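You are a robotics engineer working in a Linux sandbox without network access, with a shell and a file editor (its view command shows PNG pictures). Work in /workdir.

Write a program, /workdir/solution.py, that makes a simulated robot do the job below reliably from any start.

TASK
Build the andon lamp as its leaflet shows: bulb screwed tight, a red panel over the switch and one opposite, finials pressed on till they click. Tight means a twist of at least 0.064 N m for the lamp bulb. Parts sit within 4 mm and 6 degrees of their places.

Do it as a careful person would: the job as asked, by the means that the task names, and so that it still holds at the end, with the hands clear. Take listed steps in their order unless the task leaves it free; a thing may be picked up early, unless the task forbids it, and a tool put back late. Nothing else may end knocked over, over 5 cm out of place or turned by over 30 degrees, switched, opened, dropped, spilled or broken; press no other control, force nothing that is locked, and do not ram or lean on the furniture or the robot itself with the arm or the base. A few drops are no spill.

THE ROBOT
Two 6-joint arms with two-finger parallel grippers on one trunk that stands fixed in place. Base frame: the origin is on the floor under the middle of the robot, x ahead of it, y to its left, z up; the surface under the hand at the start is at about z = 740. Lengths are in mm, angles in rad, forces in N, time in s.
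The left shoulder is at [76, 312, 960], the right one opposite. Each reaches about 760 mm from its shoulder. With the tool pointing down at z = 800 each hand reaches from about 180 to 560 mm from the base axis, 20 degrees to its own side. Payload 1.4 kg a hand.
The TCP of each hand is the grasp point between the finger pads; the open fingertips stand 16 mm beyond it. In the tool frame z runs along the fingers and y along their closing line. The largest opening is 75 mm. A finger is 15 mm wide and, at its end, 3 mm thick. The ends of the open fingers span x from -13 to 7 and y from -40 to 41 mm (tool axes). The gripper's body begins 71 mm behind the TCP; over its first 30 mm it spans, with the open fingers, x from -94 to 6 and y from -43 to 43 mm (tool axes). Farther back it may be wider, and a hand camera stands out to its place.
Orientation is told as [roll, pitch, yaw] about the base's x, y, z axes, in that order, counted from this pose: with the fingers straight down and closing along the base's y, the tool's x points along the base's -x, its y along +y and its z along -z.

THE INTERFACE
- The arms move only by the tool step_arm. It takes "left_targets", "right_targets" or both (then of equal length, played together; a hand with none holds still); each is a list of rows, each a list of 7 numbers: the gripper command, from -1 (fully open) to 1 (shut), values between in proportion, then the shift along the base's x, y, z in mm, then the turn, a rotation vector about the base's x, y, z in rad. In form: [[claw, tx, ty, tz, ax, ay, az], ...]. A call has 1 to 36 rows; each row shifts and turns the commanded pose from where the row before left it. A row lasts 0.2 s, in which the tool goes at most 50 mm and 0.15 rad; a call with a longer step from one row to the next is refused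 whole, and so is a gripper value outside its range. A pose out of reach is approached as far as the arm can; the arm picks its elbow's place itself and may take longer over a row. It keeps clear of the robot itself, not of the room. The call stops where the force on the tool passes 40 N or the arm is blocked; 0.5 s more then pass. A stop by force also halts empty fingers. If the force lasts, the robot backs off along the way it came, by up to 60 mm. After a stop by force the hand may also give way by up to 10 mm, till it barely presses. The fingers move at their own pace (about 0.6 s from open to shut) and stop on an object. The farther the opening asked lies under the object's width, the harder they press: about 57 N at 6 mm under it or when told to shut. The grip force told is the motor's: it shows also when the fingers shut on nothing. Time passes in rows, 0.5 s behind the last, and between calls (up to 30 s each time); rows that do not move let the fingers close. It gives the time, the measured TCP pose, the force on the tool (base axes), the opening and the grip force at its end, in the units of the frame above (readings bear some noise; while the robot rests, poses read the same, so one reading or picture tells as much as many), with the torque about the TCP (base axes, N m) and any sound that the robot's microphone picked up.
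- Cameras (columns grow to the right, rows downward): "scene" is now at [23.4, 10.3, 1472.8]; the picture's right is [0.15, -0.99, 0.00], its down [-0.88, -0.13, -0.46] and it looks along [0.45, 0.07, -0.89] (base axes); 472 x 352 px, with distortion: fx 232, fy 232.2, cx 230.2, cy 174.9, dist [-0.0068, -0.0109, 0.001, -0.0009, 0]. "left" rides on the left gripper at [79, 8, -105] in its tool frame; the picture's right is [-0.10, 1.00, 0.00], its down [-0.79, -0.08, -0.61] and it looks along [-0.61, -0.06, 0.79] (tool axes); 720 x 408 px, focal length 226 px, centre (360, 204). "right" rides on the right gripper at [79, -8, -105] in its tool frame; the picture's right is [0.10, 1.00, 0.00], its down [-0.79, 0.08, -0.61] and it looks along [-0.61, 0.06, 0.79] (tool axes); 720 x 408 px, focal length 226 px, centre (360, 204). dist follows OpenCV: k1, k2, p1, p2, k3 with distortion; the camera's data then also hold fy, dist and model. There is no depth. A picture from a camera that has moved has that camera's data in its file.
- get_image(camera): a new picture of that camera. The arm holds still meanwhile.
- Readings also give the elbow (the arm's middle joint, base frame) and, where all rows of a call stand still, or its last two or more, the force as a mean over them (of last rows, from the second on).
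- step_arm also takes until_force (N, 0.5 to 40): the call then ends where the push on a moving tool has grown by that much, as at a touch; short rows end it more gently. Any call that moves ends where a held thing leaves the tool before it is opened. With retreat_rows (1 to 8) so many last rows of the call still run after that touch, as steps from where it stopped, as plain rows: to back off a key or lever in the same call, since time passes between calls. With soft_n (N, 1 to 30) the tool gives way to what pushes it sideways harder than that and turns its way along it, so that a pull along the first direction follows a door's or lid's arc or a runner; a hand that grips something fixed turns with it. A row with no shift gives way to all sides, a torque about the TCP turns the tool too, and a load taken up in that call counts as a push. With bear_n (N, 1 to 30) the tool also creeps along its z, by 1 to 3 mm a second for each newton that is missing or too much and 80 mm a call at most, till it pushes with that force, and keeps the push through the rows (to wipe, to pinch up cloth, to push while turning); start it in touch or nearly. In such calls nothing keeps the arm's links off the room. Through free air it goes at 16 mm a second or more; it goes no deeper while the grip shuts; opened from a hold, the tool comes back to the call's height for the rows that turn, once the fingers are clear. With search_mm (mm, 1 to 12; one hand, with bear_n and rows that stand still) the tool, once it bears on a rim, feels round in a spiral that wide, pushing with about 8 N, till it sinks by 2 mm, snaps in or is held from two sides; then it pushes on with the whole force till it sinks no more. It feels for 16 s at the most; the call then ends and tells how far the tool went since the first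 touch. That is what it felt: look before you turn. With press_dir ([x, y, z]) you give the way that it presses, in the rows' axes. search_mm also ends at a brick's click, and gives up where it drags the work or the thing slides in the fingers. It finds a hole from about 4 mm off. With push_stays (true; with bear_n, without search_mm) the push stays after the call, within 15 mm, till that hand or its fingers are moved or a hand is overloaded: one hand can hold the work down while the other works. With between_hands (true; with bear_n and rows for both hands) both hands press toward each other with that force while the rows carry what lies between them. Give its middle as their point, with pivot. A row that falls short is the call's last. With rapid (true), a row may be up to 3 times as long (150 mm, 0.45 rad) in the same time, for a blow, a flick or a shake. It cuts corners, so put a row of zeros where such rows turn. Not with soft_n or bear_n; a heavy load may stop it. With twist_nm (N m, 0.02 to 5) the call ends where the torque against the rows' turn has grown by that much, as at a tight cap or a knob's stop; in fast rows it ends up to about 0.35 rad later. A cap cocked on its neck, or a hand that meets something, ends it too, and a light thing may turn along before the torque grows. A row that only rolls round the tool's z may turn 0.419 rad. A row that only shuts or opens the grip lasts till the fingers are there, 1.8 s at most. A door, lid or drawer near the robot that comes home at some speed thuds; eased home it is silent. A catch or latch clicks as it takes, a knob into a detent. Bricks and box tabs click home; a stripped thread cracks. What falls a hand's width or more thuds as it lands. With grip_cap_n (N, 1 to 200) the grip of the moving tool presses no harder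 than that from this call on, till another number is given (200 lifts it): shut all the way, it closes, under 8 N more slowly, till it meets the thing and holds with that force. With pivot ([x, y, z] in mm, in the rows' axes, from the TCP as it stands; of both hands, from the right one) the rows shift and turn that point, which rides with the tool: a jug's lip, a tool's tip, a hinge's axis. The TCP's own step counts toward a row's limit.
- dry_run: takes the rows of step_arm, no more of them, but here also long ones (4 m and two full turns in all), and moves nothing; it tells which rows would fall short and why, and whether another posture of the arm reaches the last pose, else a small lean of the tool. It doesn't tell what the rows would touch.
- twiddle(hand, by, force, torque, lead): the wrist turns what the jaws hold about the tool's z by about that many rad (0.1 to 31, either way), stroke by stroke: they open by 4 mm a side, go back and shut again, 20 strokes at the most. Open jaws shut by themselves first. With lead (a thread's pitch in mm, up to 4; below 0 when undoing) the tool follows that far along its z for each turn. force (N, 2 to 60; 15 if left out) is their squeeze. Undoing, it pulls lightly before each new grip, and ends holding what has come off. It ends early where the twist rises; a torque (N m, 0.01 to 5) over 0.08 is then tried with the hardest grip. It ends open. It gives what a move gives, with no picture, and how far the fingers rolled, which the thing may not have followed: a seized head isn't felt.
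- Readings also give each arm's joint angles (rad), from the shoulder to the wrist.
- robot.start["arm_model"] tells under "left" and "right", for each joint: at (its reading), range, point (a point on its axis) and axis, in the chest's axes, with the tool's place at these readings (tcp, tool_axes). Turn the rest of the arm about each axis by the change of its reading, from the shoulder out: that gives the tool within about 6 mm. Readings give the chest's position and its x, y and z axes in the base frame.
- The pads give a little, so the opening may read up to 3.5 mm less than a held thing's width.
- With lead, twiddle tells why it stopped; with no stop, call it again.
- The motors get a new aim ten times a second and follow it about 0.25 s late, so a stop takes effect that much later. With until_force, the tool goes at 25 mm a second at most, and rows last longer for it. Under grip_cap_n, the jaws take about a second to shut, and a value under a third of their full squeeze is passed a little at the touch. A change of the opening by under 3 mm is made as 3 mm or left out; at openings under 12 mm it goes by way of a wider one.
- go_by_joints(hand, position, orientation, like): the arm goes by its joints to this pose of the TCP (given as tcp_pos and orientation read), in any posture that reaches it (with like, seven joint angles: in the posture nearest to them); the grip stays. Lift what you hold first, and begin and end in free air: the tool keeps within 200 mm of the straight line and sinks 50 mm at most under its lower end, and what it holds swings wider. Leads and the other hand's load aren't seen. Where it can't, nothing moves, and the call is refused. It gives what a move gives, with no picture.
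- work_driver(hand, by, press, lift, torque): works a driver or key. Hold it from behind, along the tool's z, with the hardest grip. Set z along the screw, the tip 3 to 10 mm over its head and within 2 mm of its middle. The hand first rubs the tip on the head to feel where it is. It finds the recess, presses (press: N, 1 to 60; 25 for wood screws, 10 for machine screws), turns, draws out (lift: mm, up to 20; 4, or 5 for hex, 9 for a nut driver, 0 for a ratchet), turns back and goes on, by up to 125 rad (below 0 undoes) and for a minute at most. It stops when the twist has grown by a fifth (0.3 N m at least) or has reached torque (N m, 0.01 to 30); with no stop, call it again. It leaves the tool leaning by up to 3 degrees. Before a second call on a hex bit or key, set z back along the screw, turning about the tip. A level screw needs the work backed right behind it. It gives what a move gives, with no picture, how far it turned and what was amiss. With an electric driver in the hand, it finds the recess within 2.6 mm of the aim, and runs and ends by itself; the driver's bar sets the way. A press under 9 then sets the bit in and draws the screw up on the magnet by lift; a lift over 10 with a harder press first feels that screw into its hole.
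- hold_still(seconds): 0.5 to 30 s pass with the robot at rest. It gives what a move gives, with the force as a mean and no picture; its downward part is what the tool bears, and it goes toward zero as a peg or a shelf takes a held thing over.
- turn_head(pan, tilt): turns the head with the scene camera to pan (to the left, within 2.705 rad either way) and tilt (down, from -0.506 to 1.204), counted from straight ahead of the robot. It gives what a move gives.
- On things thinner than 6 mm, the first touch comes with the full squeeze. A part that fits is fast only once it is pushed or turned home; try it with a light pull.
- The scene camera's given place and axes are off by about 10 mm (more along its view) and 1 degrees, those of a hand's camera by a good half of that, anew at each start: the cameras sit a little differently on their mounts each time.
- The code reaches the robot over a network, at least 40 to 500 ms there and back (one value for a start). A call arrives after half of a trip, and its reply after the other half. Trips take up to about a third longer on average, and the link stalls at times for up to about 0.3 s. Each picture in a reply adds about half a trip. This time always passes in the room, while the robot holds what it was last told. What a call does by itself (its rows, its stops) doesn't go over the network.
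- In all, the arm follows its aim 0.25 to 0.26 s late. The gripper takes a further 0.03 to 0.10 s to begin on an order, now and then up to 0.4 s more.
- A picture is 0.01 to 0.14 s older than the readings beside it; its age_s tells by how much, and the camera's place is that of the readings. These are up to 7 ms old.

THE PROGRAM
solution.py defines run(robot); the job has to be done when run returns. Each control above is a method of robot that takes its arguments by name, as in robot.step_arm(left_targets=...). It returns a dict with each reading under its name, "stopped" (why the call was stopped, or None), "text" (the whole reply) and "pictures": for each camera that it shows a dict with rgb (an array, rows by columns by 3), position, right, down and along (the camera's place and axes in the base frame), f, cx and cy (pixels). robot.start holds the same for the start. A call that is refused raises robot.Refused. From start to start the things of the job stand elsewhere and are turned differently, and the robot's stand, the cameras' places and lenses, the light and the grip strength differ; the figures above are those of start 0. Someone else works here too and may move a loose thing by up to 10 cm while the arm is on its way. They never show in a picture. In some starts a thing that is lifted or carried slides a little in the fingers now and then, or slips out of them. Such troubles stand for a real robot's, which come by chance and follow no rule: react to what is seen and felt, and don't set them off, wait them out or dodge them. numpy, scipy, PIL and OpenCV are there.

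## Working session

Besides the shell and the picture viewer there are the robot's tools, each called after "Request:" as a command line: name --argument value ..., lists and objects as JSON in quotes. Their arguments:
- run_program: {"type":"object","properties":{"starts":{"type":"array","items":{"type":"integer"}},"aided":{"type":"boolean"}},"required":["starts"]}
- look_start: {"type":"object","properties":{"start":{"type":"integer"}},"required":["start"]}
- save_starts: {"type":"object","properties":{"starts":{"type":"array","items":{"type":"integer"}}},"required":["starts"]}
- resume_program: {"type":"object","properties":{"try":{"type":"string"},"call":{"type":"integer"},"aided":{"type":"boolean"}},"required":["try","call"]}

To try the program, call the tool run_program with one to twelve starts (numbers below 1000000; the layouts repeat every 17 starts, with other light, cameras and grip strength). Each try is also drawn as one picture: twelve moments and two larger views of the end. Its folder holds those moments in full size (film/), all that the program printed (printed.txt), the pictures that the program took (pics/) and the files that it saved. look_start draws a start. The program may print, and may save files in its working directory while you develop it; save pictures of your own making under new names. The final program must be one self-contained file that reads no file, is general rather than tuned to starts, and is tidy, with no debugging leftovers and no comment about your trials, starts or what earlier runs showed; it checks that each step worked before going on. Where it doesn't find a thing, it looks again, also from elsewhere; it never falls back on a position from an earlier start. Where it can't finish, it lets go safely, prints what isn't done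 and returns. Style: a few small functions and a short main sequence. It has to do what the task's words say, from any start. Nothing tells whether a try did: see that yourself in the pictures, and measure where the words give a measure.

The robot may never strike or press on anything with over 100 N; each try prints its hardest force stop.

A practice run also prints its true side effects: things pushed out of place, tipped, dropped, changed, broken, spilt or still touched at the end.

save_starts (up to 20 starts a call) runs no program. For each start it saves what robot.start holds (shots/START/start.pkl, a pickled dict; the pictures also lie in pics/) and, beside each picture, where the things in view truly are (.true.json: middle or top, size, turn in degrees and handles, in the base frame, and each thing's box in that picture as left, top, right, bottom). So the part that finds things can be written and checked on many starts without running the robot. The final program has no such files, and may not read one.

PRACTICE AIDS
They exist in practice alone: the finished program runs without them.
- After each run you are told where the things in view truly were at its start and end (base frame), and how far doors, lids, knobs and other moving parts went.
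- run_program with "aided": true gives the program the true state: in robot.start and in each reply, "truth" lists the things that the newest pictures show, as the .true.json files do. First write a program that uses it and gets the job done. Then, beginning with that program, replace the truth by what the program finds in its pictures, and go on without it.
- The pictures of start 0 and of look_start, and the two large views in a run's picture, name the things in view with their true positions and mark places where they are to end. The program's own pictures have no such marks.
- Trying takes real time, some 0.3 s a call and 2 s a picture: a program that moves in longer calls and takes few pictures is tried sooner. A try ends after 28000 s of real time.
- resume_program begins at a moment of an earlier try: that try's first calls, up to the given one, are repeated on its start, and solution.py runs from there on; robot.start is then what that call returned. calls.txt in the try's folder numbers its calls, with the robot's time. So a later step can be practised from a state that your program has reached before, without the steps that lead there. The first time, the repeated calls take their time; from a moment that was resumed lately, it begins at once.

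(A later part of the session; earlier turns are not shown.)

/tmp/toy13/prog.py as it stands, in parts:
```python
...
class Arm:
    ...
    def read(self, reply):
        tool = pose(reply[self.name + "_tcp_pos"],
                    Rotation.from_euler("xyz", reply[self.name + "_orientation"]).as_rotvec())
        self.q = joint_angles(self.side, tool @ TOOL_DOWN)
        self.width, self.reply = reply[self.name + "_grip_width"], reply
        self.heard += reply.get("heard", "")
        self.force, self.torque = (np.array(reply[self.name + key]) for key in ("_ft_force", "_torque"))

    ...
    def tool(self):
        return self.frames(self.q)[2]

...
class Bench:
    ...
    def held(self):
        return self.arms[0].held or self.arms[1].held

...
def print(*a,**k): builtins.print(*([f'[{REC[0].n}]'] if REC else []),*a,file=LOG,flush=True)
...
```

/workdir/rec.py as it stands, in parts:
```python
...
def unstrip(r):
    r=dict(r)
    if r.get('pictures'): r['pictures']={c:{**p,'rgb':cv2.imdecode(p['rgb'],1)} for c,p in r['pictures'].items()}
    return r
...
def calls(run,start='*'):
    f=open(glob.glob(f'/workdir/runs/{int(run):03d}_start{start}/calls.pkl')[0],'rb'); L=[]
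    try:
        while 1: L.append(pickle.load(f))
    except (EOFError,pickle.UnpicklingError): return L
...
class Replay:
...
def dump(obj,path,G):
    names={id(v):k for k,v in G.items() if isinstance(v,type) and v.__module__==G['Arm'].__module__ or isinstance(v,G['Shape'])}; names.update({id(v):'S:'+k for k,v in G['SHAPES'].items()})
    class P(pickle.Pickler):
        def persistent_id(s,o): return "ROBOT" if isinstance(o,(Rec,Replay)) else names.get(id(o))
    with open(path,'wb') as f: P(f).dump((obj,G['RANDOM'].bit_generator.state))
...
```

```bash
cd /workdir && cat rec.py mk.py dat.py && ls runs/028_start81 && cat src/c_vision.py
```

```text
import pickle,glob,copy,time,traceback,numpy as np,cv2
def strip(r):
    r=dict(r)
    if r.get('pictures'): r['pictures']={c:{**p,'rgb':cv2.imencode('.png',p['rgb'],[cv2.IMWRITE_PNG_COMPRESSION,1])[1]} for c,p in r['pictures'].items()}
    return r
def unstrip(r):
    r=dict(r)
    if r.get('pictures'): r['pictures']={c:{**p,'rgb':cv2.imdecode(p['rgb'],1)} for c,p in r['pictures'].items()}
    return r
class Rec:
    def __init__(s,robot):
        s.r=robot; s.start=robot.start; s.Refused=robot.Refused; s.f=open('calls.pkl','wb'); s.n=0; s.put('start',{},robot.start); s.truth=robot.start.get('truth')
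    def put(s,name,k,r): pickle.dump((name,k,strip(r)),s.f); s.f.flush()
    def __getattr__(s,name):
        def call(**k):
            r=getattr(s.r,name)(**k); s.n+=1; s.put(name,k,r); s.truth=r.get('truth',s.truth); return r
        return call
def calls(run,start='*'):
    f=open(glob.glob(f'/workdir/runs/{int(run):03d}_start{start}/calls.pkl')[0],'rb'); L=[]
    try:
        while 1: L.append(pickle.load(f))
    except (EOFError,pickle.UnpicklingError): return L
class End(BaseException): pass
class Replay:
    class Refused(Exception): pass
    def __init__(s,run,upto=1e9): s.L=calls(run); s.start=unstrip(s.L[0][2]); s.n=0; s.upto=upto; s.truth=s.start.get('truth')
    def __getattr__(s,name):
        def call(**k):
            if s.n>=s.upto or s.n+1>=len(s.L): raise End()
            s.n+=1; nm,kk,r=s.L[s.n]; assert nm==name,(s.n,nm,name); s.truth=r.get('truth',s.truth); return unstrip(r)
        return call
def dump(obj,path,G):
    names={id(v):k for k,v in G.items() if isinstance(v,type) and v.__module__==G['Arm'].__module__ or isinstance(v,G['Shape'])}; names.update({id(v):'S:'+k for k,v in G['SHAPES'].items()})
    class P(pickle.Pickler):
        def persistent_id(s,o): return "ROBOT" if isinstance(o,(Rec,Replay)) else names.get(id(o))
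    with open(path,'wb') as f: P(f).dump((obj,G['RANDOM'].bit_generator.state))
def restore(path,G,robot):
    class U(pickle.Unpickler):
        def persistent_load(s,n): return robot if n=='ROBOT' else G['SHAPES'][n[2:]] if n[:2]=='S:' else G[n]
    obj,G['RANDOM'].bit_generator.state=U(open(path,'rb')).load(); return obj
"""mk.py -> final file; mk.py - -> with debugging; mk.py RUNDIR CALL -> for resume_program; mk.py exp.py"""
import glob,sys
s=''.join(open(f).read() for f in sorted(glob.glob('/workdir/src/[a-z]_*.py'))); a=sys.argv[1:]
if a:
    s+='\n'+open('/workdir/hooks.py').read()+(open(a[0]).read() if a[0].endswith('.py') else '')
    s+='''
_run=run
def run(robot):
    open('prog.py','w').write(open('/workdir/solution.py').read())
    REC.append(rec.Rec(robot))
    try: _run(REC[0])
    except SystemExit: pass
    except Exception: print(traceback.format_exc()); builtins.print('CRASH')
'''
else: s=''.join(l for l in s.splitlines(True) if '#dbg' not in l)
open('/workdir/solution.py','w').write(s); compile(s,'solution.py','exec'); print(s.count('\n'),'lines')
from dev import *
import rec,lay,types
NAMES={'battery pack':'battery','bulb holder':'holder','lamp bulb':'bulb','brass finial':'finial','plain rail':'plain rail','lipped rail':'lipped rail','lamp post':'post','red lamp panel':'red panel','cream lamp panel':'cream panel'}
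RUNS={int(d.split('start')[1]):int(d[5:8]) for d in glob.glob('runs/00[7-8]_*')}
def bench(s):
    """replays the survey data of a start: bench, head view, hand views, truth (world)"""
    C=rec.calls(RUNS[s],s); L=pickle.load(open(glob.glob(f'runs/{RUNS[s]:03d}_start{s}/log.pkl')[0],'rb'))
    b=Bench(types.SimpleNamespace(start=rec.unstrip(C[0][2]))); V=[]; truth=[]
    hv=View(rec.unstrip([c for c in C if c[1].get('camera')=='scene'][-1][2])['pictures']['scene']); b.find_board(hv); b.find_leaflet(hv); hv.others=[]; hv.tag='head'
    for l in L['log']:
        a=b.arms[l['arm']=='right']; a.mount=l['mount']; a.q=l['q']; a.width=l['width']; b.other(a).q=PARKED
        v=View(rec.unstrip(C[l['n']][2])['pictures'][a.name]); T=a.tool; b.look(a,view=v); v.innov=gap(T,a.tool); v.tag=l['tag']; v.arm=a.name; V.append(v)
    for c in C:
        for t in c[2].get('truth') or []:
            p=np.array(t['centre'])-lay.base(s); k=NAMES.get(t['name'],t['name'])
            if not any(u[0]==k and norm(u[1]-p)<8 for u in truth): truth.append((k,p,t['yaw'],t['tilt']))
    return b,hv,V,truth
def get(s):
    return bench(s)
if __name__=='__main__':
    ims={'bulb':[],'finial':[]}; I=[]
    for s in RUNS:
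        b,hv,V,truth=bench(s); I+=[v.innov for v in V if v.tag=='near']
        print(s,[(t[1].tolist(),t[3]) for t in truth if t[0]=='finial'],set(t[0] for t in truth)-set(NAMES.values()))
        for v in V:
            for k,p,yaw,tilt in truth:
                c=apply(inv(v.pose),p); uv=v.project(c)
                if k in ims and c[2]>20 and v.holds(uv,25) and v.cast(v.others,uv[None])[1][0]<0:
                    r=(48 if k=='bulb' else 20)*v.f/c[2]; M=np.array([[-r/110,0,uv[0]+r],[0,-r/110,uv[1]+r]])
                    ims[k].append((c[2],cv2.warpAffine(v.rgb,M,(220,220),flags=cv2.INTER_CUBIC|cv2.WARP_INVERSE_MAP)))
    print(np.std(I,0)*[1,1,1,1e3,1e3,1e3])
    sheet([i for k in ims for _,i in sorted(ims[k],key=lambda a:a[0])[:(6 if k=='bulb' else 12)]],6)
calls.pkl
calls.txt
exam26.pkl
exam28.pkl
exam30.pkl
exam32.pkl
exam34.pkl
exam36.pkl
exam39.pkl
exam41.pkl
exam43.pkl
exam45.pkl
exam48.pkl
exam50.pkl
exam52.pkl
exam54.pkl
exam56.pkl
exam58.pkl
exam60.pkl
exam62.pkl
exam65.pkl
exam68.pkl
exam70.pkl
exam72.pkl
exam74.pkl
exam76.pkl
exam79.pkl
exam81.pkl
film
film.png
log.txt
pics
printed.txt
prog.py
solution.py


# ---------------------------------------------------------------- fitting models to pictures

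class View:
    """One picture, with the pose of the camera that took it."""

    def __init__(self, picture):
        self.f, self.centre = picture["f"], np.array([picture["cx"], picture["cy"]]) - 0.5
        self.rgb = picture["rgb"]
        if "dist" in picture:
            K = np.array([[self.f, 0, self.centre[0]], [0, self.f, self.centre[1]], [0, 0, 1]])
            self.rgb = cv2.undistort(self.rgb, K, np.array(picture["dist"]))
        self.size = np.array(self.rgb.shape[1::-1])
        self.told = frame(*(unit(np.array(picture[k])) for k in ("right", "down", "along")),
                          picture["position"])
        self.pose = self.told

    @functools.lru_cache(18)
    def smooth(self, sigma):
        return cv2.GaussianBlur(self.rgb.astype(np.float32), (0, 0), sigma)

    def sample(self, uv, sigma=0.6):
        """Colours at the pixels uv[rows, columns]."""
        uv = uv.astype(np.float32)
        return cv2.remap(self.smooth(sigma), uv[..., 0], uv[..., 1], cv2.INTER_LINEAR,
                         borderMode=cv2.BORDER_REPLICATE)

    def sees(self, bodies):
        """The bodies of the world in the camera's frame."""
        world = inv(self.pose)
        return [(shape, world @ T) for shape, T in bodies]

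    def project(self, p):
        return self.centre + self.f * p[..., :2] / np.maximum(p[..., 2:], 1.0)

    def rays(self, uv):
        return np.c_[(uv - self.centre) / self.f, np.ones(len(uv))]

    def holds(self, uv, border=3):
        return ((uv > border) & (uv < self.size - 1 - border)).all(-1)

    def cast(self, bodies, uv):
        """Depth, body, material and normal of what each pixel shows.

        bodies lists (shape, pose in the camera's frame).
        """
        planes = np.concatenate([s.planes_at(T) for s, T in bodies]).astype(np.float32)
        corners = np.concatenate([apply(T, s.corners) for s, T in bodies])
        owner = np.concatenate([np.full(len(s.planes), i) for i, (s, _) in enumerate(bodies)])
        materials = np.concatenate([s.material for s, _ in bodies])
        seen, ahead = self.project(corners), corners[..., 2] > 1
        low = np.where(ahead.all(1)[:, None], seen.min(1), -np.inf)
        high = np.where(ahead.all(1)[:, None], seen.max(1), np.inf)
        u, v = uv[:, :1], uv[:, 1:]
        ray, solid = np.nonzero((u > low[:, 0]) & (u < high[:, 0]) & (v > low[:, 1])
                                & (v < high[:, 1]) & ahead.any(1))
        p = planes[solid]
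        slope = (p[..., :3] @ self.rays(uv).astype(np.float32)[ray, :, None])[..., 0] + 1e-12
        reach = -p[..., 3] / slope
        entry = np.where(slope < 0, reach, -1e9)
        near = entry.max(1)
        hits = np.flatnonzero((near < np.where(slope > 0, reach, 1e9).min(1)) & (near > 1))
        hits = hits[np.argsort(-near[hits])]
        depth, body = np.full(len(uv), 1e4), np.full(len(uv), -1)
        material, normal = np.zeros(len(uv), int), np.zeros((len(uv), 3))
        depth[ray[hits]], body[ray[hits]] = near[hits], owner[solid[hits]]
        material[ray[hits]] = materials[solid[hits]]
        normal[ray[hits]] = p[hits, entry[hits].argmax(1), :3]
        return depth, body, material, normal


def edge_points(view, shape, T, spacing):
    """Points along the edges of a body that face the camera, with the edges' directions."""
    a, b = apply(T, shape.edges[:, 0]), apply(T, shape.edges[:, 1])
    normals = shape.edges[:, 2:] @ T[:3, :3].T
    facing = np.einsum("ijk,ik->ij", normals, a) < 0
    sharp = (normals[:, 0] * normals[:, 1]).sum(1) < 0.6
    wanted = (facing[:, 0] != facing[:, 1]) | (facing.all(1) & sharp)
    pixels = norm(np.cross(b - a, unit(a + b)), axis=1) * view.f / np.maximum(norm(a + b, axis=1) / 2, 50)
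    total = np.cumsum(np.minimum(pixels, 600) * wanted)
    marks = np.arange(spacing / 2, total[-1], spacing)
    edge = np.searchsorted(total, marks)
    along = (total[edge] - marks) / np.minimum(pixels, 600)[edge]
    start, span = shape.edges[edge, 0], shape.edges[edge, 1] - shape.edges[edge, 0]
    return start + along[:, None] * span, unit(span)


class Outline:
    """The visible edge points of some bodies in a view, with the colour step expected at each."""

    def __init__(self, view, bodies, others, spacing):
        self.view = view
        found = [edge_points(view, shape, T, spacing) for shape, T in bodies]
        body = np.concatenate([np.full(len(p), i) for i, (p, _) in enumerate(found)])
        local = np.concatenate([p for p, _ in found])
        point = np.concatenate([apply(T, p) for (_, T), (p, _) in zip(bodies, found)])
        way = np.concatenate([d @ T[:3, :3].T for (_, T), (_, d) in zip(bodies, found)])
        uv = view.project(point)
        normal = unit(view.project(point + 0.1 * way) - uv) @ [[0, 1], [-1, 0]]
        keep = np.flatnonzero(view.holds(uv) & (point[:, 2] > 20))
        offsets = np.array([-1.6, -0.1, 0.1, 1.6])[:, None, None]
        probes = (uv[keep] + offsets * normal[keep]).reshape(-1, 2)
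        depth, owner, material, face = (a.reshape(4, len(keep), *a.shape[1:])
                                        for a in view.cast(bodies + others, probes))
        up = inv(view.pose)[:3, 2]
        colour = LOG_COLOUR[material] + np.where(owner < 0, 0, 0.35 * (face @ up - 1))[..., None]
        step, at_edge = colour[3] - colour[0], colour[2] - colour[1]
        z = point[keep, 2]
        own = ((owner[1:3] == body[keep]) & (abs(depth[1:3] - z) < 1 + 0.01 * z)).any(0)
        own &= depth[1:3].min(0) > z - 1 - 0.01 * z
        jump = abs(depth[2] - depth[1]) > 4 + 0.02 * z
        fold = (face[1] * face[2]).sum(1) < 0.6
        good = own & ((norm(at_edge, axis=1) > 0.15) | jump | fold) & (norm(step - at_edge, axis=1) < 0.65)
        good &= (material[[0, 3]] != MATERIAL["black"]).any(0)
        backdrop = (owner[[0, 3]] < 0).any(0)
        self.signed = (norm(step, axis=1) > np.where(backdrop, 0.9, 0.3))[good]
        shadow = 0.8 * (owner[3] == body[keep]) - 0.8 * (owner[0] == body[keep])
        self.steps = unit(np.array([step, step + shadow[:, None]])[:, good])
        self.weight = np.where(norm(step, axis=1) > 0.3, 1.0, np.where(backdrop, 0.6, 0.3))[good]
        keep = keep[good]
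        self.body, self.local, self.normal = body[keep], local[keep], normal[keep]

    def __len__(self):
        return len(self.body)

    def pixels(self, poses):
        T = np.array(poses)[self.body]
        return self.view.project(np.einsum("nij,nj->ni", T[:, :3, :3], self.local) + T[:, :3, 3])

    def contrast(self, before, after):
        """How much the colours on the two sides of each point look like its edge, with or without a shadow."""
        step = np.log((after + 25) / (before + 25))
        along = np.maximum(*(np.einsum("nkc,nc->nk", step, expected) for expected in self.steps))
        size = np.sqrt(np.einsum("nkc,nkc->nk", step, step))
        return np.where(self.signed[:, None], np.maximum(along, 0), size)

    def scores(self, uv, sigma):
        """Edge scores from 0 to 1 at trial pixels uv[point, trial]."""
        reach = max(1.0, sigma) * self.normal[:, None]
        c = self.contrast(self.view.sample(uv - reach, sigma), self.view.sample(uv + reach, sigma))
        return c / (c + 0.25)

    def measure(self, uv, reach):
        """Offset along the normal to the nearest good edge, and the trust in it."""
        s = np.arange(-reach - 1.5, reach + 1.51, 0.25)
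        line = uv[:, None] + s[:, None] * self.normal[:, None]
        side = self.normal[:, None, ::-1] * [1, -1]
        colours = sum(self.view.sample(line + k * side) for k in (-1, 0, 1)) / 3
        before, after, s = colours[:, :-6], colours[:, 6:], s[3:-3]
        contrast = self.contrast(before, after)
        slope = norm(after - before, axis=2) * (contrast > 0.02)
        peak = (slope[:, 1:-1] >= slope[:, :-2]) & (slope[:, 1:-1] > slope[:, 2:])
        merit = peak * np.sqrt(contrast[:, 1:-1]) * np.exp(-0.5 * (s[1:-1] / (0.7 * reach)) ** 2)
        i, k = np.arange(len(uv)), merit.argmax(1) + 1
        low, mid, high = slope[i, k - 1], slope[i, k], slope[i, k + 1]
        offset = s[k] + 0.125 * np.clip((high - low) / (2 * mid - low - high + 1e-6), -1, 1)
        trust = np.clip((contrast[i, k] - 0.04) / 0.2, 0, 1) * (merit.max(1) > 0)
        return offset, trust


class Fit:
    """Fits the numbers x of a model to pictures, given a normal prior about zero.

    model(x) gives, for each view, the (shape, pose in the camera's frame) to be
    matched; others holds what may hide them or lie behind them.  faith tells how
    much each body counts in the fine fit.
    """

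    def __init__(self, views, model, others, sigma, spacing=4.0, faith=None):
        self.views, self.model, self.others, self.spacing = views, model, others, spacing
        self.faith = np.ones(99) if faith is None else np.array(faith)
        sigma = np.array(sigma, float)
        self.root = np.diag(sigma) if sigma.ndim == 1 else np.linalg.cholesky(sigma)
        self.y = np.zeros(len(sigma))
        self.information = np.eye(len(sigma))

    @property
    def x(self):
        return self.root @ self.y

    @property
    def covariance(self):
        return self.root @ inv(self.information) @ self.root.T

    def trace(self, spacing):
        outlines = [Outline(view, bodies, others, spacing)
                    for view, bodies, others in zip(self.views, self.model(self.x), self.others)]
        self.outlines = outlines
        return sum(map(len, outlines)) > 3

    def pixels(self, y):
        return [o.pixels([T for _, T in bodies])
                for o, bodies in zip(self.outlines, self.model(self.root @ y))]

    def linearised(self):
        """For each view that shows something: outline, pixels and their derivatives."""
        uv = self.pixels(self.y)
        moved = [self.pixels(self.y + 0.01 * e) for e in np.eye(len(self.y))]
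        return [(o, uv[i], np.stack([100 * (m[i] - uv[i]) for m in moved], -1))
                for i, o in enumerate(self.outlines) if len(o)]

    def search(self, blurs=(3.0, 2.0, 1.2), trials=400, spread=1.0):
        """Coarse alignment by sampling, from blurred to sharp."""
        cover = np.eye(len(self.y)) * spread ** 2
        for sigma in blurs:
            if not self.trace(2 * self.spacing):
                break
            terms, mean = self.linearised(), np.zeros(len(self.y))
            total = sum(o.weight.sum() for o, _, _ in terms)
            for _ in range(3):
                steps = RANDOM.multivariate_normal(mean, cover, trials)
                steps[0] = mean
                score = sum(o.weight @ o.scores(uv[:, None] + (J @ steps.T).transpose(0, 2, 1), sigma)
                            for o, uv, J in terms) / total
                best = steps[np.argsort(0.003 * ((self.y + steps) ** 2).sum(1) - score)[:trials // 20]]
                mean = best[:trials // 60].mean(0)
                cover = 0.3 * cover + (best - mean).T @ (best - mean) / len(best)
            self.y = self.y + mean
        return self

    def unsure(self):
        """By about how many pixels the prior leaves the outlines open."""
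        if not self.trace(3 * self.spacing):
            return 0
        return np.percentile(np.concatenate([norm(J, axis=(1, 2)) for _, _, J in self.linearised()]), 80)

    def align(self):
        """Searches as widely as the prior asks for, then refines."""
        unsure = self.unsure()
        blurs = [blur for blur in (8, 5, 3, 2, 1.2) if blur < 0.8 * unsure]
        return self.search(blurs, 900 if unsure > 8 else 300).refine()

    def refine(self, reaches=(3.0, 2.0, 1.5)):
        """Robust least squares on the edges found near the model's own."""
        for reach in reaches:
            if not self.trace(self.spacing):
                break
            terms = self.linearised()
            J = np.concatenate([np.einsum("ni,nik->nk", o.normal, D) for o, _, D in terms])
            offset, trust = np.concatenate([o.measure(uv, reach) for o, uv, _ in terms], axis=1)
            trust = trust * np.concatenate([self.faith[o.body] * o.weight / np.sqrt(1 + np.bincount(o.body)[o.body] / 60)
                                            for o, _, _ in terms])
            step = np.zeros(len(self.y))
            for scale in reach * np.array([0.6, 0.4, 0.3, 0.3]):
                w = trust / (1 + ((offset - J @ step) / scale) ** 2) ** 2 / 0.7 ** 2
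                self.information = np.eye(len(step)) + J.T @ (w[:, None] * J)
                step = np.linalg.solve(self.information, J.T @ (w * offset) - self.y)
            self.y = self.y + step
        return self

    def support(self):
        """For each body: the share of its visible outline that the pictures confirm, and its length."""
        self.trace(self.spacing)
        count = len(self.model(self.x)[0])
        found, total = np.zeros(count), np.zeros(count)
        for o, uv in zip(self.outlines, self.pixels(self.y)):
            if len(o):
                offset, trust = o.measure(uv, 2.0)
                found += np.bincount(o.body, o.weight * trust * np.exp(-(offset / 0.9) ** 2), count)
                total += np.bincount(o.body, o.weight, count)
        return found / (total + 2), total * self.spacing
```

```bash
cd /workdir && cat src/g_bench.py src/j_plan.py
```

```text
# ---------------------------------------------------------------- the bench and what is on it

PARKED = np.array([-0.72, -0.05, 1.55, 1.4, 1.57, -0.3])
LIFT = 30.0
SEEN_TWICE = np.array([1.0, 1.0, 0.8, 0.02, 0.02, 0.02])
IN_RACK = np.array([0.8, 1.5, 0.3, 0.004, 0.02, 0.01])
NUDGED = np.array([2.0, 2.0, 0.015])
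STANDING = np.array([0.5, 0.5, 0.3, 0.004, 0.004, 0.02])


class Thing:
    """Something on the bench, with the covariance of its pose.  While it is held, its pose is in the tool's frame.

    A part that lies loose has a rest, which is its way of lying; lift is the height at which it comes free.
    """

    def __init__(self, kind, T, spread=SEEN_TWICE, landmark=False):
        self.kind, self.shape, self.pose = kind, SHAPES[kind], T
        self.cover, self.landmark, self.seated = np.diag(np.square(spread)), landmark, False
        self.rest, self.lift, self.doubted, self.unseen, self.balks = None, LIFT, False, 0, 0


def kit():
    """The things whose places on the board are given."""
    things = [Thing("table", np.eye(4)), Thing("bin", np.eye(4))]
    things += [Thing(kind, np.eye(4), landmark=True) for kind in ("board", "stands", "base")]
    things += [Thing("post", pose([*stand, 88]), STANDING, True) for stand in STANDS]
    return things + [Thing(kind, pose([*rack, 62], np.pi / 2 * Z), IN_RACK)
                     for kind, rack in zip(2 * ["red panel", "cream panel"], RACKS)]


class Bench:
    """The robot's picture of the bench, kept up to date with its cameras."""

    def __init__(self, robot):
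        self.robot, self.things = robot, kit()
        self.arms = [Arm(robot, "left"), Arm(robot, "right")]
        self.head_error, self.astray = np.eye(4), []
        self.base = next(thing for thing in self.things if thing.kind == "base")
        self.base.seated, self.lamp_cover = True, np.diag(NUDGED ** 2) / 25
        self.seats = lamp_seats(self.base)

    def other(self, arm):
        return self.arms[arm is self.arms[0]]

    def held(self):
        return self.arms[0].held or self.arms[1].held

    def next_seat(self, kind):
        return next(seat for seat in self.seats if seat.kind == kind and not seat.part)

    def lose(self, part, place):
        """Forgets a part that is not where it was, and notes where to look for it."""
        self.things = [thing for thing in self.things if thing is not part]
        self.astray.append((part.kind, place))
        for seat in self.seats:
            seat.part = None if seat.part is part else seat.part

    def loose(self):
        return [t for t in self.things if t.rest is not None and t not in (arm.held for arm in self.arms)]

    def bodies(self, without=()):
        """Shapes and poses of the things that no hand holds."""
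        left_out = [*without, *(arm.held for arm in self.arms)]
        return [(thing.shape, thing.pose) for thing in self.things if thing not in left_out]

    def arm_bodies(self, arm):
        forearm, wrist, tool = arm.frames(arm.q)
        hand = arm.hand() + [(BRACKET, np.eye(4))]
        return [(shape, tool @ T) for shape, T in hand] + list(zip(LIMBS, (forearm, wrist)))

    def obstacles(self, without=(), more=()):
        """What stands on the table and the board."""
        floor = [t for t in self.things if t.kind in ("table", "board")]
        return Obstacles(self.bodies([*without, *floor]) + list(more))

    def travel(self, arm, goal, shake=True):
        """Takes an arm to joint angles on a free way, once the other arm is parked."""
        other = self.other(arm)
        if abs(other.q - PARKED).max() > 0.1 and goal is not PARKED:
            self.travel(other, PARKED, shake=False)
        obstacles, load = Obstacles(self.bodies() + self.arm_bodies(other), ROOMY), arm.held and (arm.held.shape, arm.held.pose)
        width = max(arm.width, OPEN * (1 - arm.claw) / 2)
        arm.move(route(arm, goal, lambda q: arm_clearance(arm, q, obstacles, width, load)), shake)

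    def match(self, arm, view, spread, free, marks):
        """Fits the tool's pose, the lamp's slide and the poses of the free things to a hand camera's picture."""
        tool, eye = arm.tool, inv(arm.mount)

        def model(x):
            world = eye @ inv(nudged(tool, x[:6]))
            lamp = world @ self.lamp_slide(x[6:9])
            poses = [nudged(t.pose, step) for t, step in zip(free, x[9:].reshape(-1, 6))] + [t.pose for t in marks]
            return [[(t.shape, (lamp if t.seated else world) @ T) for t, T in zip([*free, *marks], poses)]]

        rest = self.bodies([*free, *marks]) + self.arm_bodies(self.other(arm))
        hand = arm.hand() + ([(arm.held.shape, arm.held.pose)] if arm.held else [])
        others = [(shape, eye @ inv(tool) @ T) for shape, T in rest] + [(shape, eye @ T) for shape, T in hand]
        prior = block_diag(spread, self.lamp_cover, *(t.cover + 1e-8 * np.eye(6) for t in free))
        faith = [1] * len(free) + [1 if t.landmark else 0.01 for t in marks]
        lost, fits = np.trace(spread[3:, 3:]) > 0.02 ** 2, []
        for attempt in range(10 if lost else 1):
            fit = Fit([view], model, [others], prior, faith=faith)
            fit.y[:6] = RANDOM.normal(0, 1, 6) * (attempt > 0)
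            fit.share, fit.length = fit.align().support()
            fit.quality = fit.share @ (fit.length * faith) / (fit.length @ faith + 50)
            fit.good, fit.lost = bool(fit.quality > (0.55 if lost else 0.28)), lost
            fits.append(fit)
            if fit.quality > 0.65:
                break
        return max(fits, key=lambda fit: fit.quality)

    def look(self, arm, free=(), view=None):
        """Takes a picture, and corrects the poses of the arm, the lamp and the free things by it."""
        fresh, view = not view, view or arm.picture()
        spread, gain = arm.doubt()
        marks = [t for t in self.things if t.kind not in ("table", "bin") and t not in [*free, self.held()]]
        view.pose = arm.tool @ arm.mount
        view.others = view.sees([body for a in self.arms for body in self.arm_bodies(a)])
        fit = self.match(arm, view, spread, free, marks)
        lamp = fit.length * [t.seated for t in [*free, *marks]]
        lamp_share = fit.share @ lamp / lamp.sum() if lamp.sum() > 400 else 1
        view.placed, view.lamp_amiss = fit.good, lamp_share < 0.15
        view.quality, view.lamp = fit.quality, (round(fit.share @ lamp / (lamp.sum() + 1), 2), round(lamp.sum()))  #dbg
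        if fresh and lamp_share < 0.27 and not fit.lost and self.find_lamp(view):
            return self.look(arm, free, view)
        for k, thing in enumerate(free):
            thing.pose = nudged(thing.pose, fit.x[6 * k + 9:6 * k + 15])
            thing.share, thing.length = fit.share[k], fit.length[k]
        if view.placed:
            arm.learn(fit.x[:6], spread - fit.covariance[:6, :6], gain)
            self.move_lamp(self.lamp_slide(fit.x[6:9]))
            self.lamp_cover = fit.covariance[6:9, 6:9] + np.diag(NUDGED ** 2) / 400
        view.pose = arm.tool @ arm.mount
        return view

    def find_lamp(self, view):
        """Searches a picture for a lamp that was pushed aside; tells whether it was found."""
        seated = [thing for thing in self.things if thing.seated]
        others = view.sees(self.bodies(seated)) + view.others

        def model(x):
            return [view.sees([(t.shape, self.lamp_slide(x) @ t.pose) for t in seated])]

        for attempt in range(24):
            fit = Fit([view], model, [others], [55, 55, 0.2])
            fit.y = RANDOM.normal(0, min(attempt / 8, 1), 3)
            share, length = fit.search((8, 5, 3, 2, 1.2), 300, 0.4).refine().support()
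            if share @ length > 0.5 * length.sum() + 60:
                print("  LAMP FOUND", fit.x * [1, 1, 1000], attempt, round(share @ length / length.sum(), 2))  #dbg
                self.move_lamp(self.lamp_slide(fit.x))
                self.lamp_cover = np.diag(NUDGED ** 2)
                return True
        print("  lamp not found", view.lamp)  #dbg
        return False

    def lamp_slide(self, step):
        """The motion of the lamp when it slides and turns on the board."""
        return self.base.pose @ pose([*step[:2], 0], step[2] * Z) @ inv(self.base.pose)

    def move_lamp(self, motion):
        for thing in self.things:
            if thing.seated:
                thing.pose = motion @ thing.pose

    def head_view(self):
        view = View(self.robot.get_image(camera="scene")["pictures"]["scene"])
        view.pose = self.head_error @ self.arms[0].stand @ view.told
        view.others = view.sees([body for arm in self.arms for body in self.arm_bodies(arm)])
        return view

    def find_board(self, view):
        """Sets the world frame from a picture of the head camera."""
        bodies = [(t.shape, t.pose) for t in self.things if t.kind != "table"]
        for _ in range(12):
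            guess = pose([RANDOM.normal(465, 25), RANDOM.uniform(-100, 200), 751])
            view.pose = inv(guess) @ view.told

            def model(x):
                return [[(shape, inv(view.pose) @ pose(x[:3], x[3:]) @ T) for shape, T in bodies]]

            fit = Fit([view], model, [[(SHAPES["table"], inv(view.pose))]], [45, 70, 12, 0.015, 0.015, 0.04])
            share, _ = fit.search((8, 5, 3, 2, 1.2), 1200).refine().support()
            if share[3] > 0.5 and share.mean() > 0.4:
                world = guess @ pose(fit.x[:3], fit.x[3:])
                scale = (view.told[2, 3] - 751) / (view.told[2, 3] - world[2, 3])
                upright = pose(view.told[:3, 3] + scale * (world - view.told)[:3, 3], twist(world)[5] * Z)
                self.head_error = inv(world) @ upright
                for arm in self.arms:
                    arm.stand = inv(upright)
                view.pose = inv(world) @ view.told
                return True
        return False

    def find_leaflet(self, view):
        others = [(shape, inv(view.pose) @ T) for shape, T in self.bodies()]
        best = 0, pose([150, 40, TABLE_TOP])
        for y in (-60, 10, 80, 150):
            def at(x):
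                return pose([200 + x[0], y + x[1], TABLE_TOP], x[2] * Z)

            fit = Fit([view], lambda x: [[(SHAPES["leaflet"], inv(view.pose) @ at(x))]], [others], [30, 40, 0.08])
            share = fit.search((6, 3, 1.5)).refine().support()[0][0]
            if share > max(best[0], 0.4):
                best = share, at(fit.x)
        self.things.append(Thing("leaflet", best[1]))


def calibrate_mount(arm, views, widths):
    """Finds where the camera sits on the hand from the gripper's outline in its own pictures."""
    def model(x):
        return [[(shape, inv(nudged(arm.mount, x)) @ T) for shape, T in arm.hand(w)[:3]] for w in widths]

    others = [[(MOTOR, inv(arm.mount))]] * len(views)
    fits = [Fit(views, model, others, [5, 5, 5, 0.008, 0.008, 0.008]).search((8, 5, 3, 2)).refine((4, 3, 2, 1.5))
            for _ in range(3)]
    best = max(fits, key=lambda fit: fit.support()[0].mean())
    arm.mount = nudged(arm.mount, best.x)


# ---------------------------------------------------------------- choosing grasps

def round_pinches(height, width):
    return [((0, 0, height), np.cos(a) * X + np.sin(a) * Y, width, 0) for a in np.arange(12) * np.pi / 12]


PANEL_PINCHES = [((x, 0, z), Y, 4, abs(x) / 30 + (53 - z) / 30) for x in (-32, -16, 0, 16, 32) for z in (53, 38)]
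# For each kind of part: its pinches (middle, closing line, width, price), how far past the middle
# the fingertips may reach, and how many turns about its z axis leave it the same.
HOLDS = {
    "battery": ([((0, 0, 5), Y, 30, 0), ((0, 0, 5), X, 46, 2), ((0, 0, 0), Z, 17, 3), ((0, 0, 0), Y, 30, 1)], (3.5,), 2),
    "holder": (round_pinches(6, 26.5), (8,), 4),
    "bulb": (round_pinches(10.5, 32), (8, 12), 24),
    "post": ([((0, 0, z), axis, 18.5, 0.3 + z / 100) for z in (-30, -5, 20, 40) for axis in (X, Y)], (12, 4), 4),
    "red panel": (PANEL_PINCHES, (8,), 2),
    "cream panel": (PANEL_PINCHES, (8,), 2),
    "plain rail": ([((x, 0, 0.5), Y, 18.2, abs(x) / 30) for x in (-35, -18, 0, 18, 35)]
                   + [((x, 0, 0), Z, 11, 0.5) for x in (-30, 0, 30, -68, 68)], (3.5, 2), 2),
    "lipped rail": ([((x, 0, 5), Y, 18.2, abs(x) / 30) for x in (-35, -18, 0, 18, 35)]
                    + [((x, 0, 0), Z, 22, 0.5) for x in (-25, 0, 25)]
                    + [((x, 0, 5.5), Z, 11, 1.0) for x in (-68, 68)], (4, 7), 2),
    "finial": (round_pinches(-2, 15.6) + [((0, 0, 0), Z, 18.7, 2)], (2, 4), 24),
    "base": ([((x, 47.2 * s, 30), Y, 48, 0) for x in (-4, -2, 0, 2, 4) for s in (1, -1)], (8,), 1),
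}
# The ways of lying, as in LOOKS, in which a part may be put down, and how far it may lean when it is let go.
PUT_DOWN = {"battery": [(0, 0), (0, 0.7)], "holder": [(0, 0), (1, 0)], "bulb": [(0, 0)], "post": [(0, 0)],
            "finial": [(0, 0), (1, 0)], "plain rail": [(0, 0), (0, 0.75)], "lipped rail": [(0, 0), (0, 0.4)]}
COMPACT = ("battery", "holder", "bulb", "finial")
# A grasp: the tool's pose in the part's frame, the width held, a price, the length of the approach, the middle
# between the pads, and the width once a part that was taken askew has turned flat between them.
GRASP = np.dtype([("tool", float, (4, 4)), ("width", float), ("price", float), ("approach", float),
                  ("middle", float, 3), ("narrow", float)])
SPARE, HOVER = 13.0, 12.0
LEEWAY = np.array([0, 0, 0, 0.25, 0, 0])
LAMP_ZONE, PART_ZONE = Shape(box("room", 600, 230, 50)), Shape(box("room", 130, 130, 50))


def swept(x, z):
    """Whether points in the tool's frame lie where the fingers close."""
    return (x < 8) & (x > -9 - 0.9 * (16 - z)) & (z < 17.5)


@functools.cache
def grasps(kind):
    """All ways to hold a kind of part squarely."""
    pinches, overlaps, _ = HOLDS[kind]
    rows = []
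    for (middle, axis, width, price), sign, overlap in itertools.product(pinches, (1, -1), overlaps):
        for angle in np.radians(np.arange(0, 360, 5)):
            z = pose(turn=angle * axis)[:3, :3] @ (Y if axis[2] else -Z)
            T = frame(np.cross(sign * axis, z), sign * axis, z, middle - (16 - overlap) * z)
            x, y, z = apply(inv(T), skin(SHAPES[kind], 3)).T
            bumps = swept(x, z) & (abs(y) > width / 2 + 1.5) & (abs(y) < width / 2 + 30)
            bumps |= (z < -58) & (x > -98) & (x < 12) | (z < -88) & (x < 108) & (x > 0)
            if not bumps.any():
                approach = np.clip(42 - z[(x < 8) & (x > -30)].min(), 40, 100)
                rows.append((T, width, price + 0.05 * (max(overlaps) - overlap), approach, middle, width))
    return np.array(rows, GRASP)


def grasps_askew(part):
    """Grasps that close level, turned aside from the square ones; they serve to carry a part to a better place."""
    holds, up, found = grasps(part.kind), part.pose[2, :3], []
    holds = holds[(abs(holds["tool"][:, :3, 1] @ up) < 0.3) & (holds["tool"][:, :3, 2] @ up < 0)]
    closing = holds["tool"][:, :3, 1]
    levelling = Rotation.from_rotvec(np.cross(up, closing) * (closing @ up)[:, None])
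    for angle in (-0.7, -0.45, -0.22, 0, 0.22, 0.45, 0.7):
        turned, turn = holds.copy(), (Rotation.from_rotvec(angle * up) * levelling).as_matrix()
        turned["tool"][:, :3, 3] -= holds["middle"]
        turned["tool"][:, :3] = turn @ turned["tool"][:, :3]
        turned["tool"][:, :3, 3] += holds["middle"]
        x, y, z = apply_each(inv(turned["tool"])[:, None], skin(part.shape, 4)).T
        turned["width"] = np.maximum(2 * (abs(y) * swept(x, z)).max(0), holds["width"] + 0.1)
        turned["price"] += 2 + 5 * abs(angle)
        found.append(turned[turned["width"] < OPEN - SPARE])
    return np.concatenate(found)


def alike(kind, T):
    """All poses in which a part looks as it does at T."""
    return T @ spin(2, np.arange(HOLDS[kind][2]) * 2 * np.pi / HOLDS[kind][2])


def height_of_hand(arm, tools, widths):
    """How far the hand stays above the board or the table."""
    corners = [(finger.points[:12], s / 2) for finger, s in zip(arm.fingers, (1, -1))]
    corners += [(shape.points[::step] - 3 * Z, 0) for shape, step in ((arm.palm, 1), (HEEL, 1), (MOTOR, 2), (BRACKET, 1))]
    points = np.concatenate([p + np.multiply.outer(widths * s, Y)[:, None] for p, s in corners], axis=1)
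    points = points @ tools[:, :3, :3].transpose(0, 2, 1) + tools[:, None, :3, 3]
    height = points[..., 2] - ground(points)
    return np.minimum(height[:, :24].min(1), height[:, 24:].min(1) - 6)


def stance_costs(arm, obstacles, poses, holds, rise, prices=0, exact=True):
    """Costs[pose, grasp] of holding a part at these poses with these grasps: infinite where the arm cannot
    reach or has no room to come and go, along its fingers when empty and straight up with the part.
    Unless it has to be exact, the hand may lean a little to spare the wrist."""
    limit, leeway = 200 if exact else 400, np.multiply.outer([[not exact], [1], [1], [not exact], [not exact]], LEEWAY)
    tool = (poses[:, None] @ holds["tool"]).reshape(-1, 4, 4)
    prices = np.broadcast_to(prices + holds["price"], (len(poses), len(holds))).ravel()
    cost, holds = np.full(len(tool), np.inf), np.tile(holds, len(poses))
    rows = np.flatnonzero((tool[:, 2, 2] < 0.05) & np.isfinite(prices))
    rows = rows[arm.rough_reach(tool[rows]) > -0.3]
    rows = rows[np.argsort(prices[rows] + tool[rows, 2, 2] + RANDOM.uniform(0, 3, len(rows)))[:12 * limit]]
    above = height_of_hand(arm, tool[rows], holds["width"][rows] + SPARE)
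    rows, above = rows[above > 0.5], above[above > 0.5]
    if len(rows):
        tool, back = tool[rows], -holds["approach"][rows]
        q, reach = arm.angles(np.stack([tool, tool @ slid(back / 2, Z), tool @ slid(back, Z),
                                        raised(tool, rise / 2), raised(tool, rise)]))
        keep = np.flatnonzero((reach > -1).all(0) & (reach_left(q - leeway).min(0) > 0.03) & (np.ptp(q, axis=0).max(1) < 0.9))
        tilt, reach = np.arccos(-tool[:, 2, 2].clip(-1, 1)), reach.min(0)
        rough = prices[rows] + 12 * (0.2 - reach).clip(0) + 80 * (-0.1 - reach).clip(0) + 1.2 * tilt ** 2
        rough += 0.6 / above.clip(0.3, 6) + sum(3 * (norm((q[0] - bad) * LEVER, axis=1) < 50) for bad in arm.balked)
        keep = keep[np.argsort(rough[keep] + RANDOM.uniform(0, 2, len(keep)))]
        for batch in np.array_split(keep, len(keep) // limit + 1):
            if len(batch) and np.isfinite(cost).sum() < limit / 3:
                width = np.tile(holds["width"][rows[batch]] + SPARE, 5)
                room = arm_clearance(arm, q[:, batch].reshape(-1, 6), obstacles, width).reshape(5, -1).min(0)
                cost[rows[batch]] = np.where(room > 1, rough[batch] + 6 / room.clip(0.5, 12), np.inf)
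    return cost.reshape(len(poses), -1)


class Move:
    """Take a part with this arm and grasp, and bring it to this pose: its seat, or a rest on the board."""

    def __init__(self, cost=np.inf, part=None, arm=None, hold=None, goal=None):
        self.cost, self.part, self.arm, self.hold, self.goal = cost, part, arm, hold, goal
        self.rest = self.ends = None


def cheapest(moves):
    return min(moves, key=lambda move: move.cost, default=Move())


def first_holds(bench, part, at=None, obstacles=None, askew=False):
    """For each arm that can take a part, or that holds it: the grasps, priced for taking it."""
    for arm in bench.arms:
        if arm.held is part and at is None:
            return [(arm, np.array([(inv(part.pose), arm.width, 0, arm.approach, 0 * X, arm.width)], GRASP))]
    found, obstacles = [], obstacles or bench.obstacles([part])
    for arm in bench.arms:
        holds, poses = grasps_askew(part) if askew else grasps(part.kind).copy(), (part.pose if at is None else at)[None]
        holds["price"] = stance_costs(arm, obstacles, poses, holds, part.lift, exact=False)[0]
        found += [(arm, holds[np.isfinite(holds["price"])])]
    return [(arm, holds) for arm, holds in found if len(holds)]


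def pick_price(bench, part, obstacles):
    """The price of the cheapest grasp that gets a part away from where it lies."""
    for askew in (False, True)[:1 + (part.kind in COMPACT)]:
        prices = [holds["price"].min() for _, holds in first_holds(bench, part, None, obstacles, askew)]
        if min(prices, default=np.inf) < 7:
            break
    return min(prices, default=np.inf)


def best_move(bench, part, options, goals, rise, prices=0):
    """The cheapest way to bring a part to one of the goals with one of the arms and grasps on offer."""
    moves = []
    for arm, holds in options:
        cost = stance_costs(arm, bench.obstacles([part]), goals, holds, rise, np.reshape(prices, (-1, 1)))
        goal, k = np.unravel_index(cost.argmin(), cost.shape)
        moves.append(Move(cost[goal, k], part, arm, holds[k], goals[goal]))
    return cheapest(moves)


def free_spots(bench, part, rest, lean, count, shun):
    """Poses, drawn at random, in which a part could be put down on the board, clear of the lamp and the shunned."""
    lying = pose(turn=lean * X) @ LOOKS[part.kind][1][rest]
    lying = raised(lying, 4 * (lean > 0) - apply(lying, part.shape.points)[:, 2].min())
    poses = spin(2, RANDOM.uniform(0, 2 * np.pi, 600)) @ lying
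    poses[:, :2, 3] = RANDOM.uniform([-170, -400], [90, 400], (600, 2))
    zones = [(LAMP_ZONE, bench.base.pose)] + [(PART_ZONE, pose(thing.pose[:3, 3])) for thing in shun]
    room = bench.obstacles([part], zones).clearance(part.shape, poses, 10, berth=20)
    on_board = ground(apply_each(poses[:, None], 1.1 * part.shape.points[::3])).min(1) == 0
    return poses[np.argsort(-room - 100 * on_board)[:min(count, (on_board & (room > 0)).sum())]]


def detour(bench, part, options, shun):
    """A move that puts a part down where the rest of its way to a seat is cheap."""
    moves, seat = [], bench.next_seat(part.kind)
    for _, (rest, lean) in itertools.product(range(10), PUT_DOWN.get(part.kind, ()) if options else ()):
        spots = free_spots(bench, part, rest, lean, 4, shun)
        if len(spots):
            move = best_move(bench, part, options, np.concatenate([alike(part.kind, T) for T in spots]), LIFT, lean)
            if move.cost < np.inf:
                move.rest, move.ends = rest, level(part.kind, rest, move.goal)
                move.cost += min(seat.best_move(bench, part, first_holds(bench, part, move.ends)).cost, 40)
                moves.append(move)
            if sum(move.cost < 25 for move in moves) > 4 or len(moves) > 9:
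                break
    return cheapest(moves)


def way_aside(bench, part, shun=()):
    """The cheapest detour, with a grasp askew if the square ones are dear."""
    move = detour(bench, part, first_holds(bench, part), shun)
    if move.cost > 13 and part.kind in COMPACT and not bench.held():
        return cheapest([move, detour(bench, part, first_holds(bench, part, askew=True), shun)])
    return move


def in_the_way(bench, part):
    """The things that are best moved before a part is taken."""
    near = [t for t in bench.things if t is not part and not t.seated and t.kind in PUT_DOWN]
    near = sorted(near, key=lambda thing: norm((thing.pose - part.pose)[:2, 3]))[:4]
    best = np.inf, ()
    for others in (c for count in range(5) for c in itertools.combinations(near, count)):
        if 8 * len(others) + 2 < best[0]:
            price = 8 * len(others) + pick_price(bench, part, bench.obstacles([part, *others]))
            best = min(best, (price, others), key=lambda pair: pair[0])
    return best[1]
```

```bash
cd /workdir && cat > t72.py <<'E'
# replay a run; keep the views with a held panel
import sys,os,glob,copy,pickle
sys.path.insert(0,'/workdir'); import rec
run,s=int(sys.argv[1]),int(sys.argv[2])
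d=glob.glob(f'/workdir/runs/{run:03d}_start{s}')[0]
os.makedirs(f'/tmp/rp{run}_start{s}',exist_ok=True); os.chdir(f'/tmp/rp{run}_start{s}')
G={'__name__':'prog'}; exec(open(d+'/prog.py').read(),G)
R=rec.Replay.__new__(rec.Replay); R.L=rec.calls(run,s); R.start=rec.unstrip(R.L[0][2]); R.n=0; R.upto=1e9; R.truth=R.start.get('truth')
G['REC'].append(R); G['keep']=lambda *a:None; G['checkpoint']=lambda *a:None
look=G['Bench'].look
def hooked(b,arm,free=(),view=None):
    v=look(b,arm,free,view)
    if arm.held and 'panel' in arm.held.kind:
        T=arm.tool@arm.held.pose
        first.setdefault(id(arm.held),arm.taken)
        c=copy.copy(b); c.overview=None; c.seats=[]; w=copy.copy(v); w.rgb=G['cv2'].imencode('.png',v.rgb)[1]
        rec.dump((c,arm.name,w,first[id(arm.held)],G['true'](arm.held.kind,0*G['Z'])),f'/workdir/held/{run}_{s}_{R.n}.pkl',G)
    return v
first={}
G['Bench'].look=hooked
try: G['_run'](R)
except rec.End: pass
print(s,R.n,len(R.L))
E
mkdir -p held; export OMP_NUM_THREADS=1; (for s in 81 84 94; do timeout 900 python t72.py 28 $s; done > /tmp/a.txt 2>&1 &) ; (for s in 91 86 93; do timeout 900 python t72.py 28 $s; done > /tmp/b.txt 2>&1 &) ; sleep 400; tail -3 /tmp/a.txt /tmp/b.txt; ls held | wc -l
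```

```text
64tail: option used in invalid context -- 3
```

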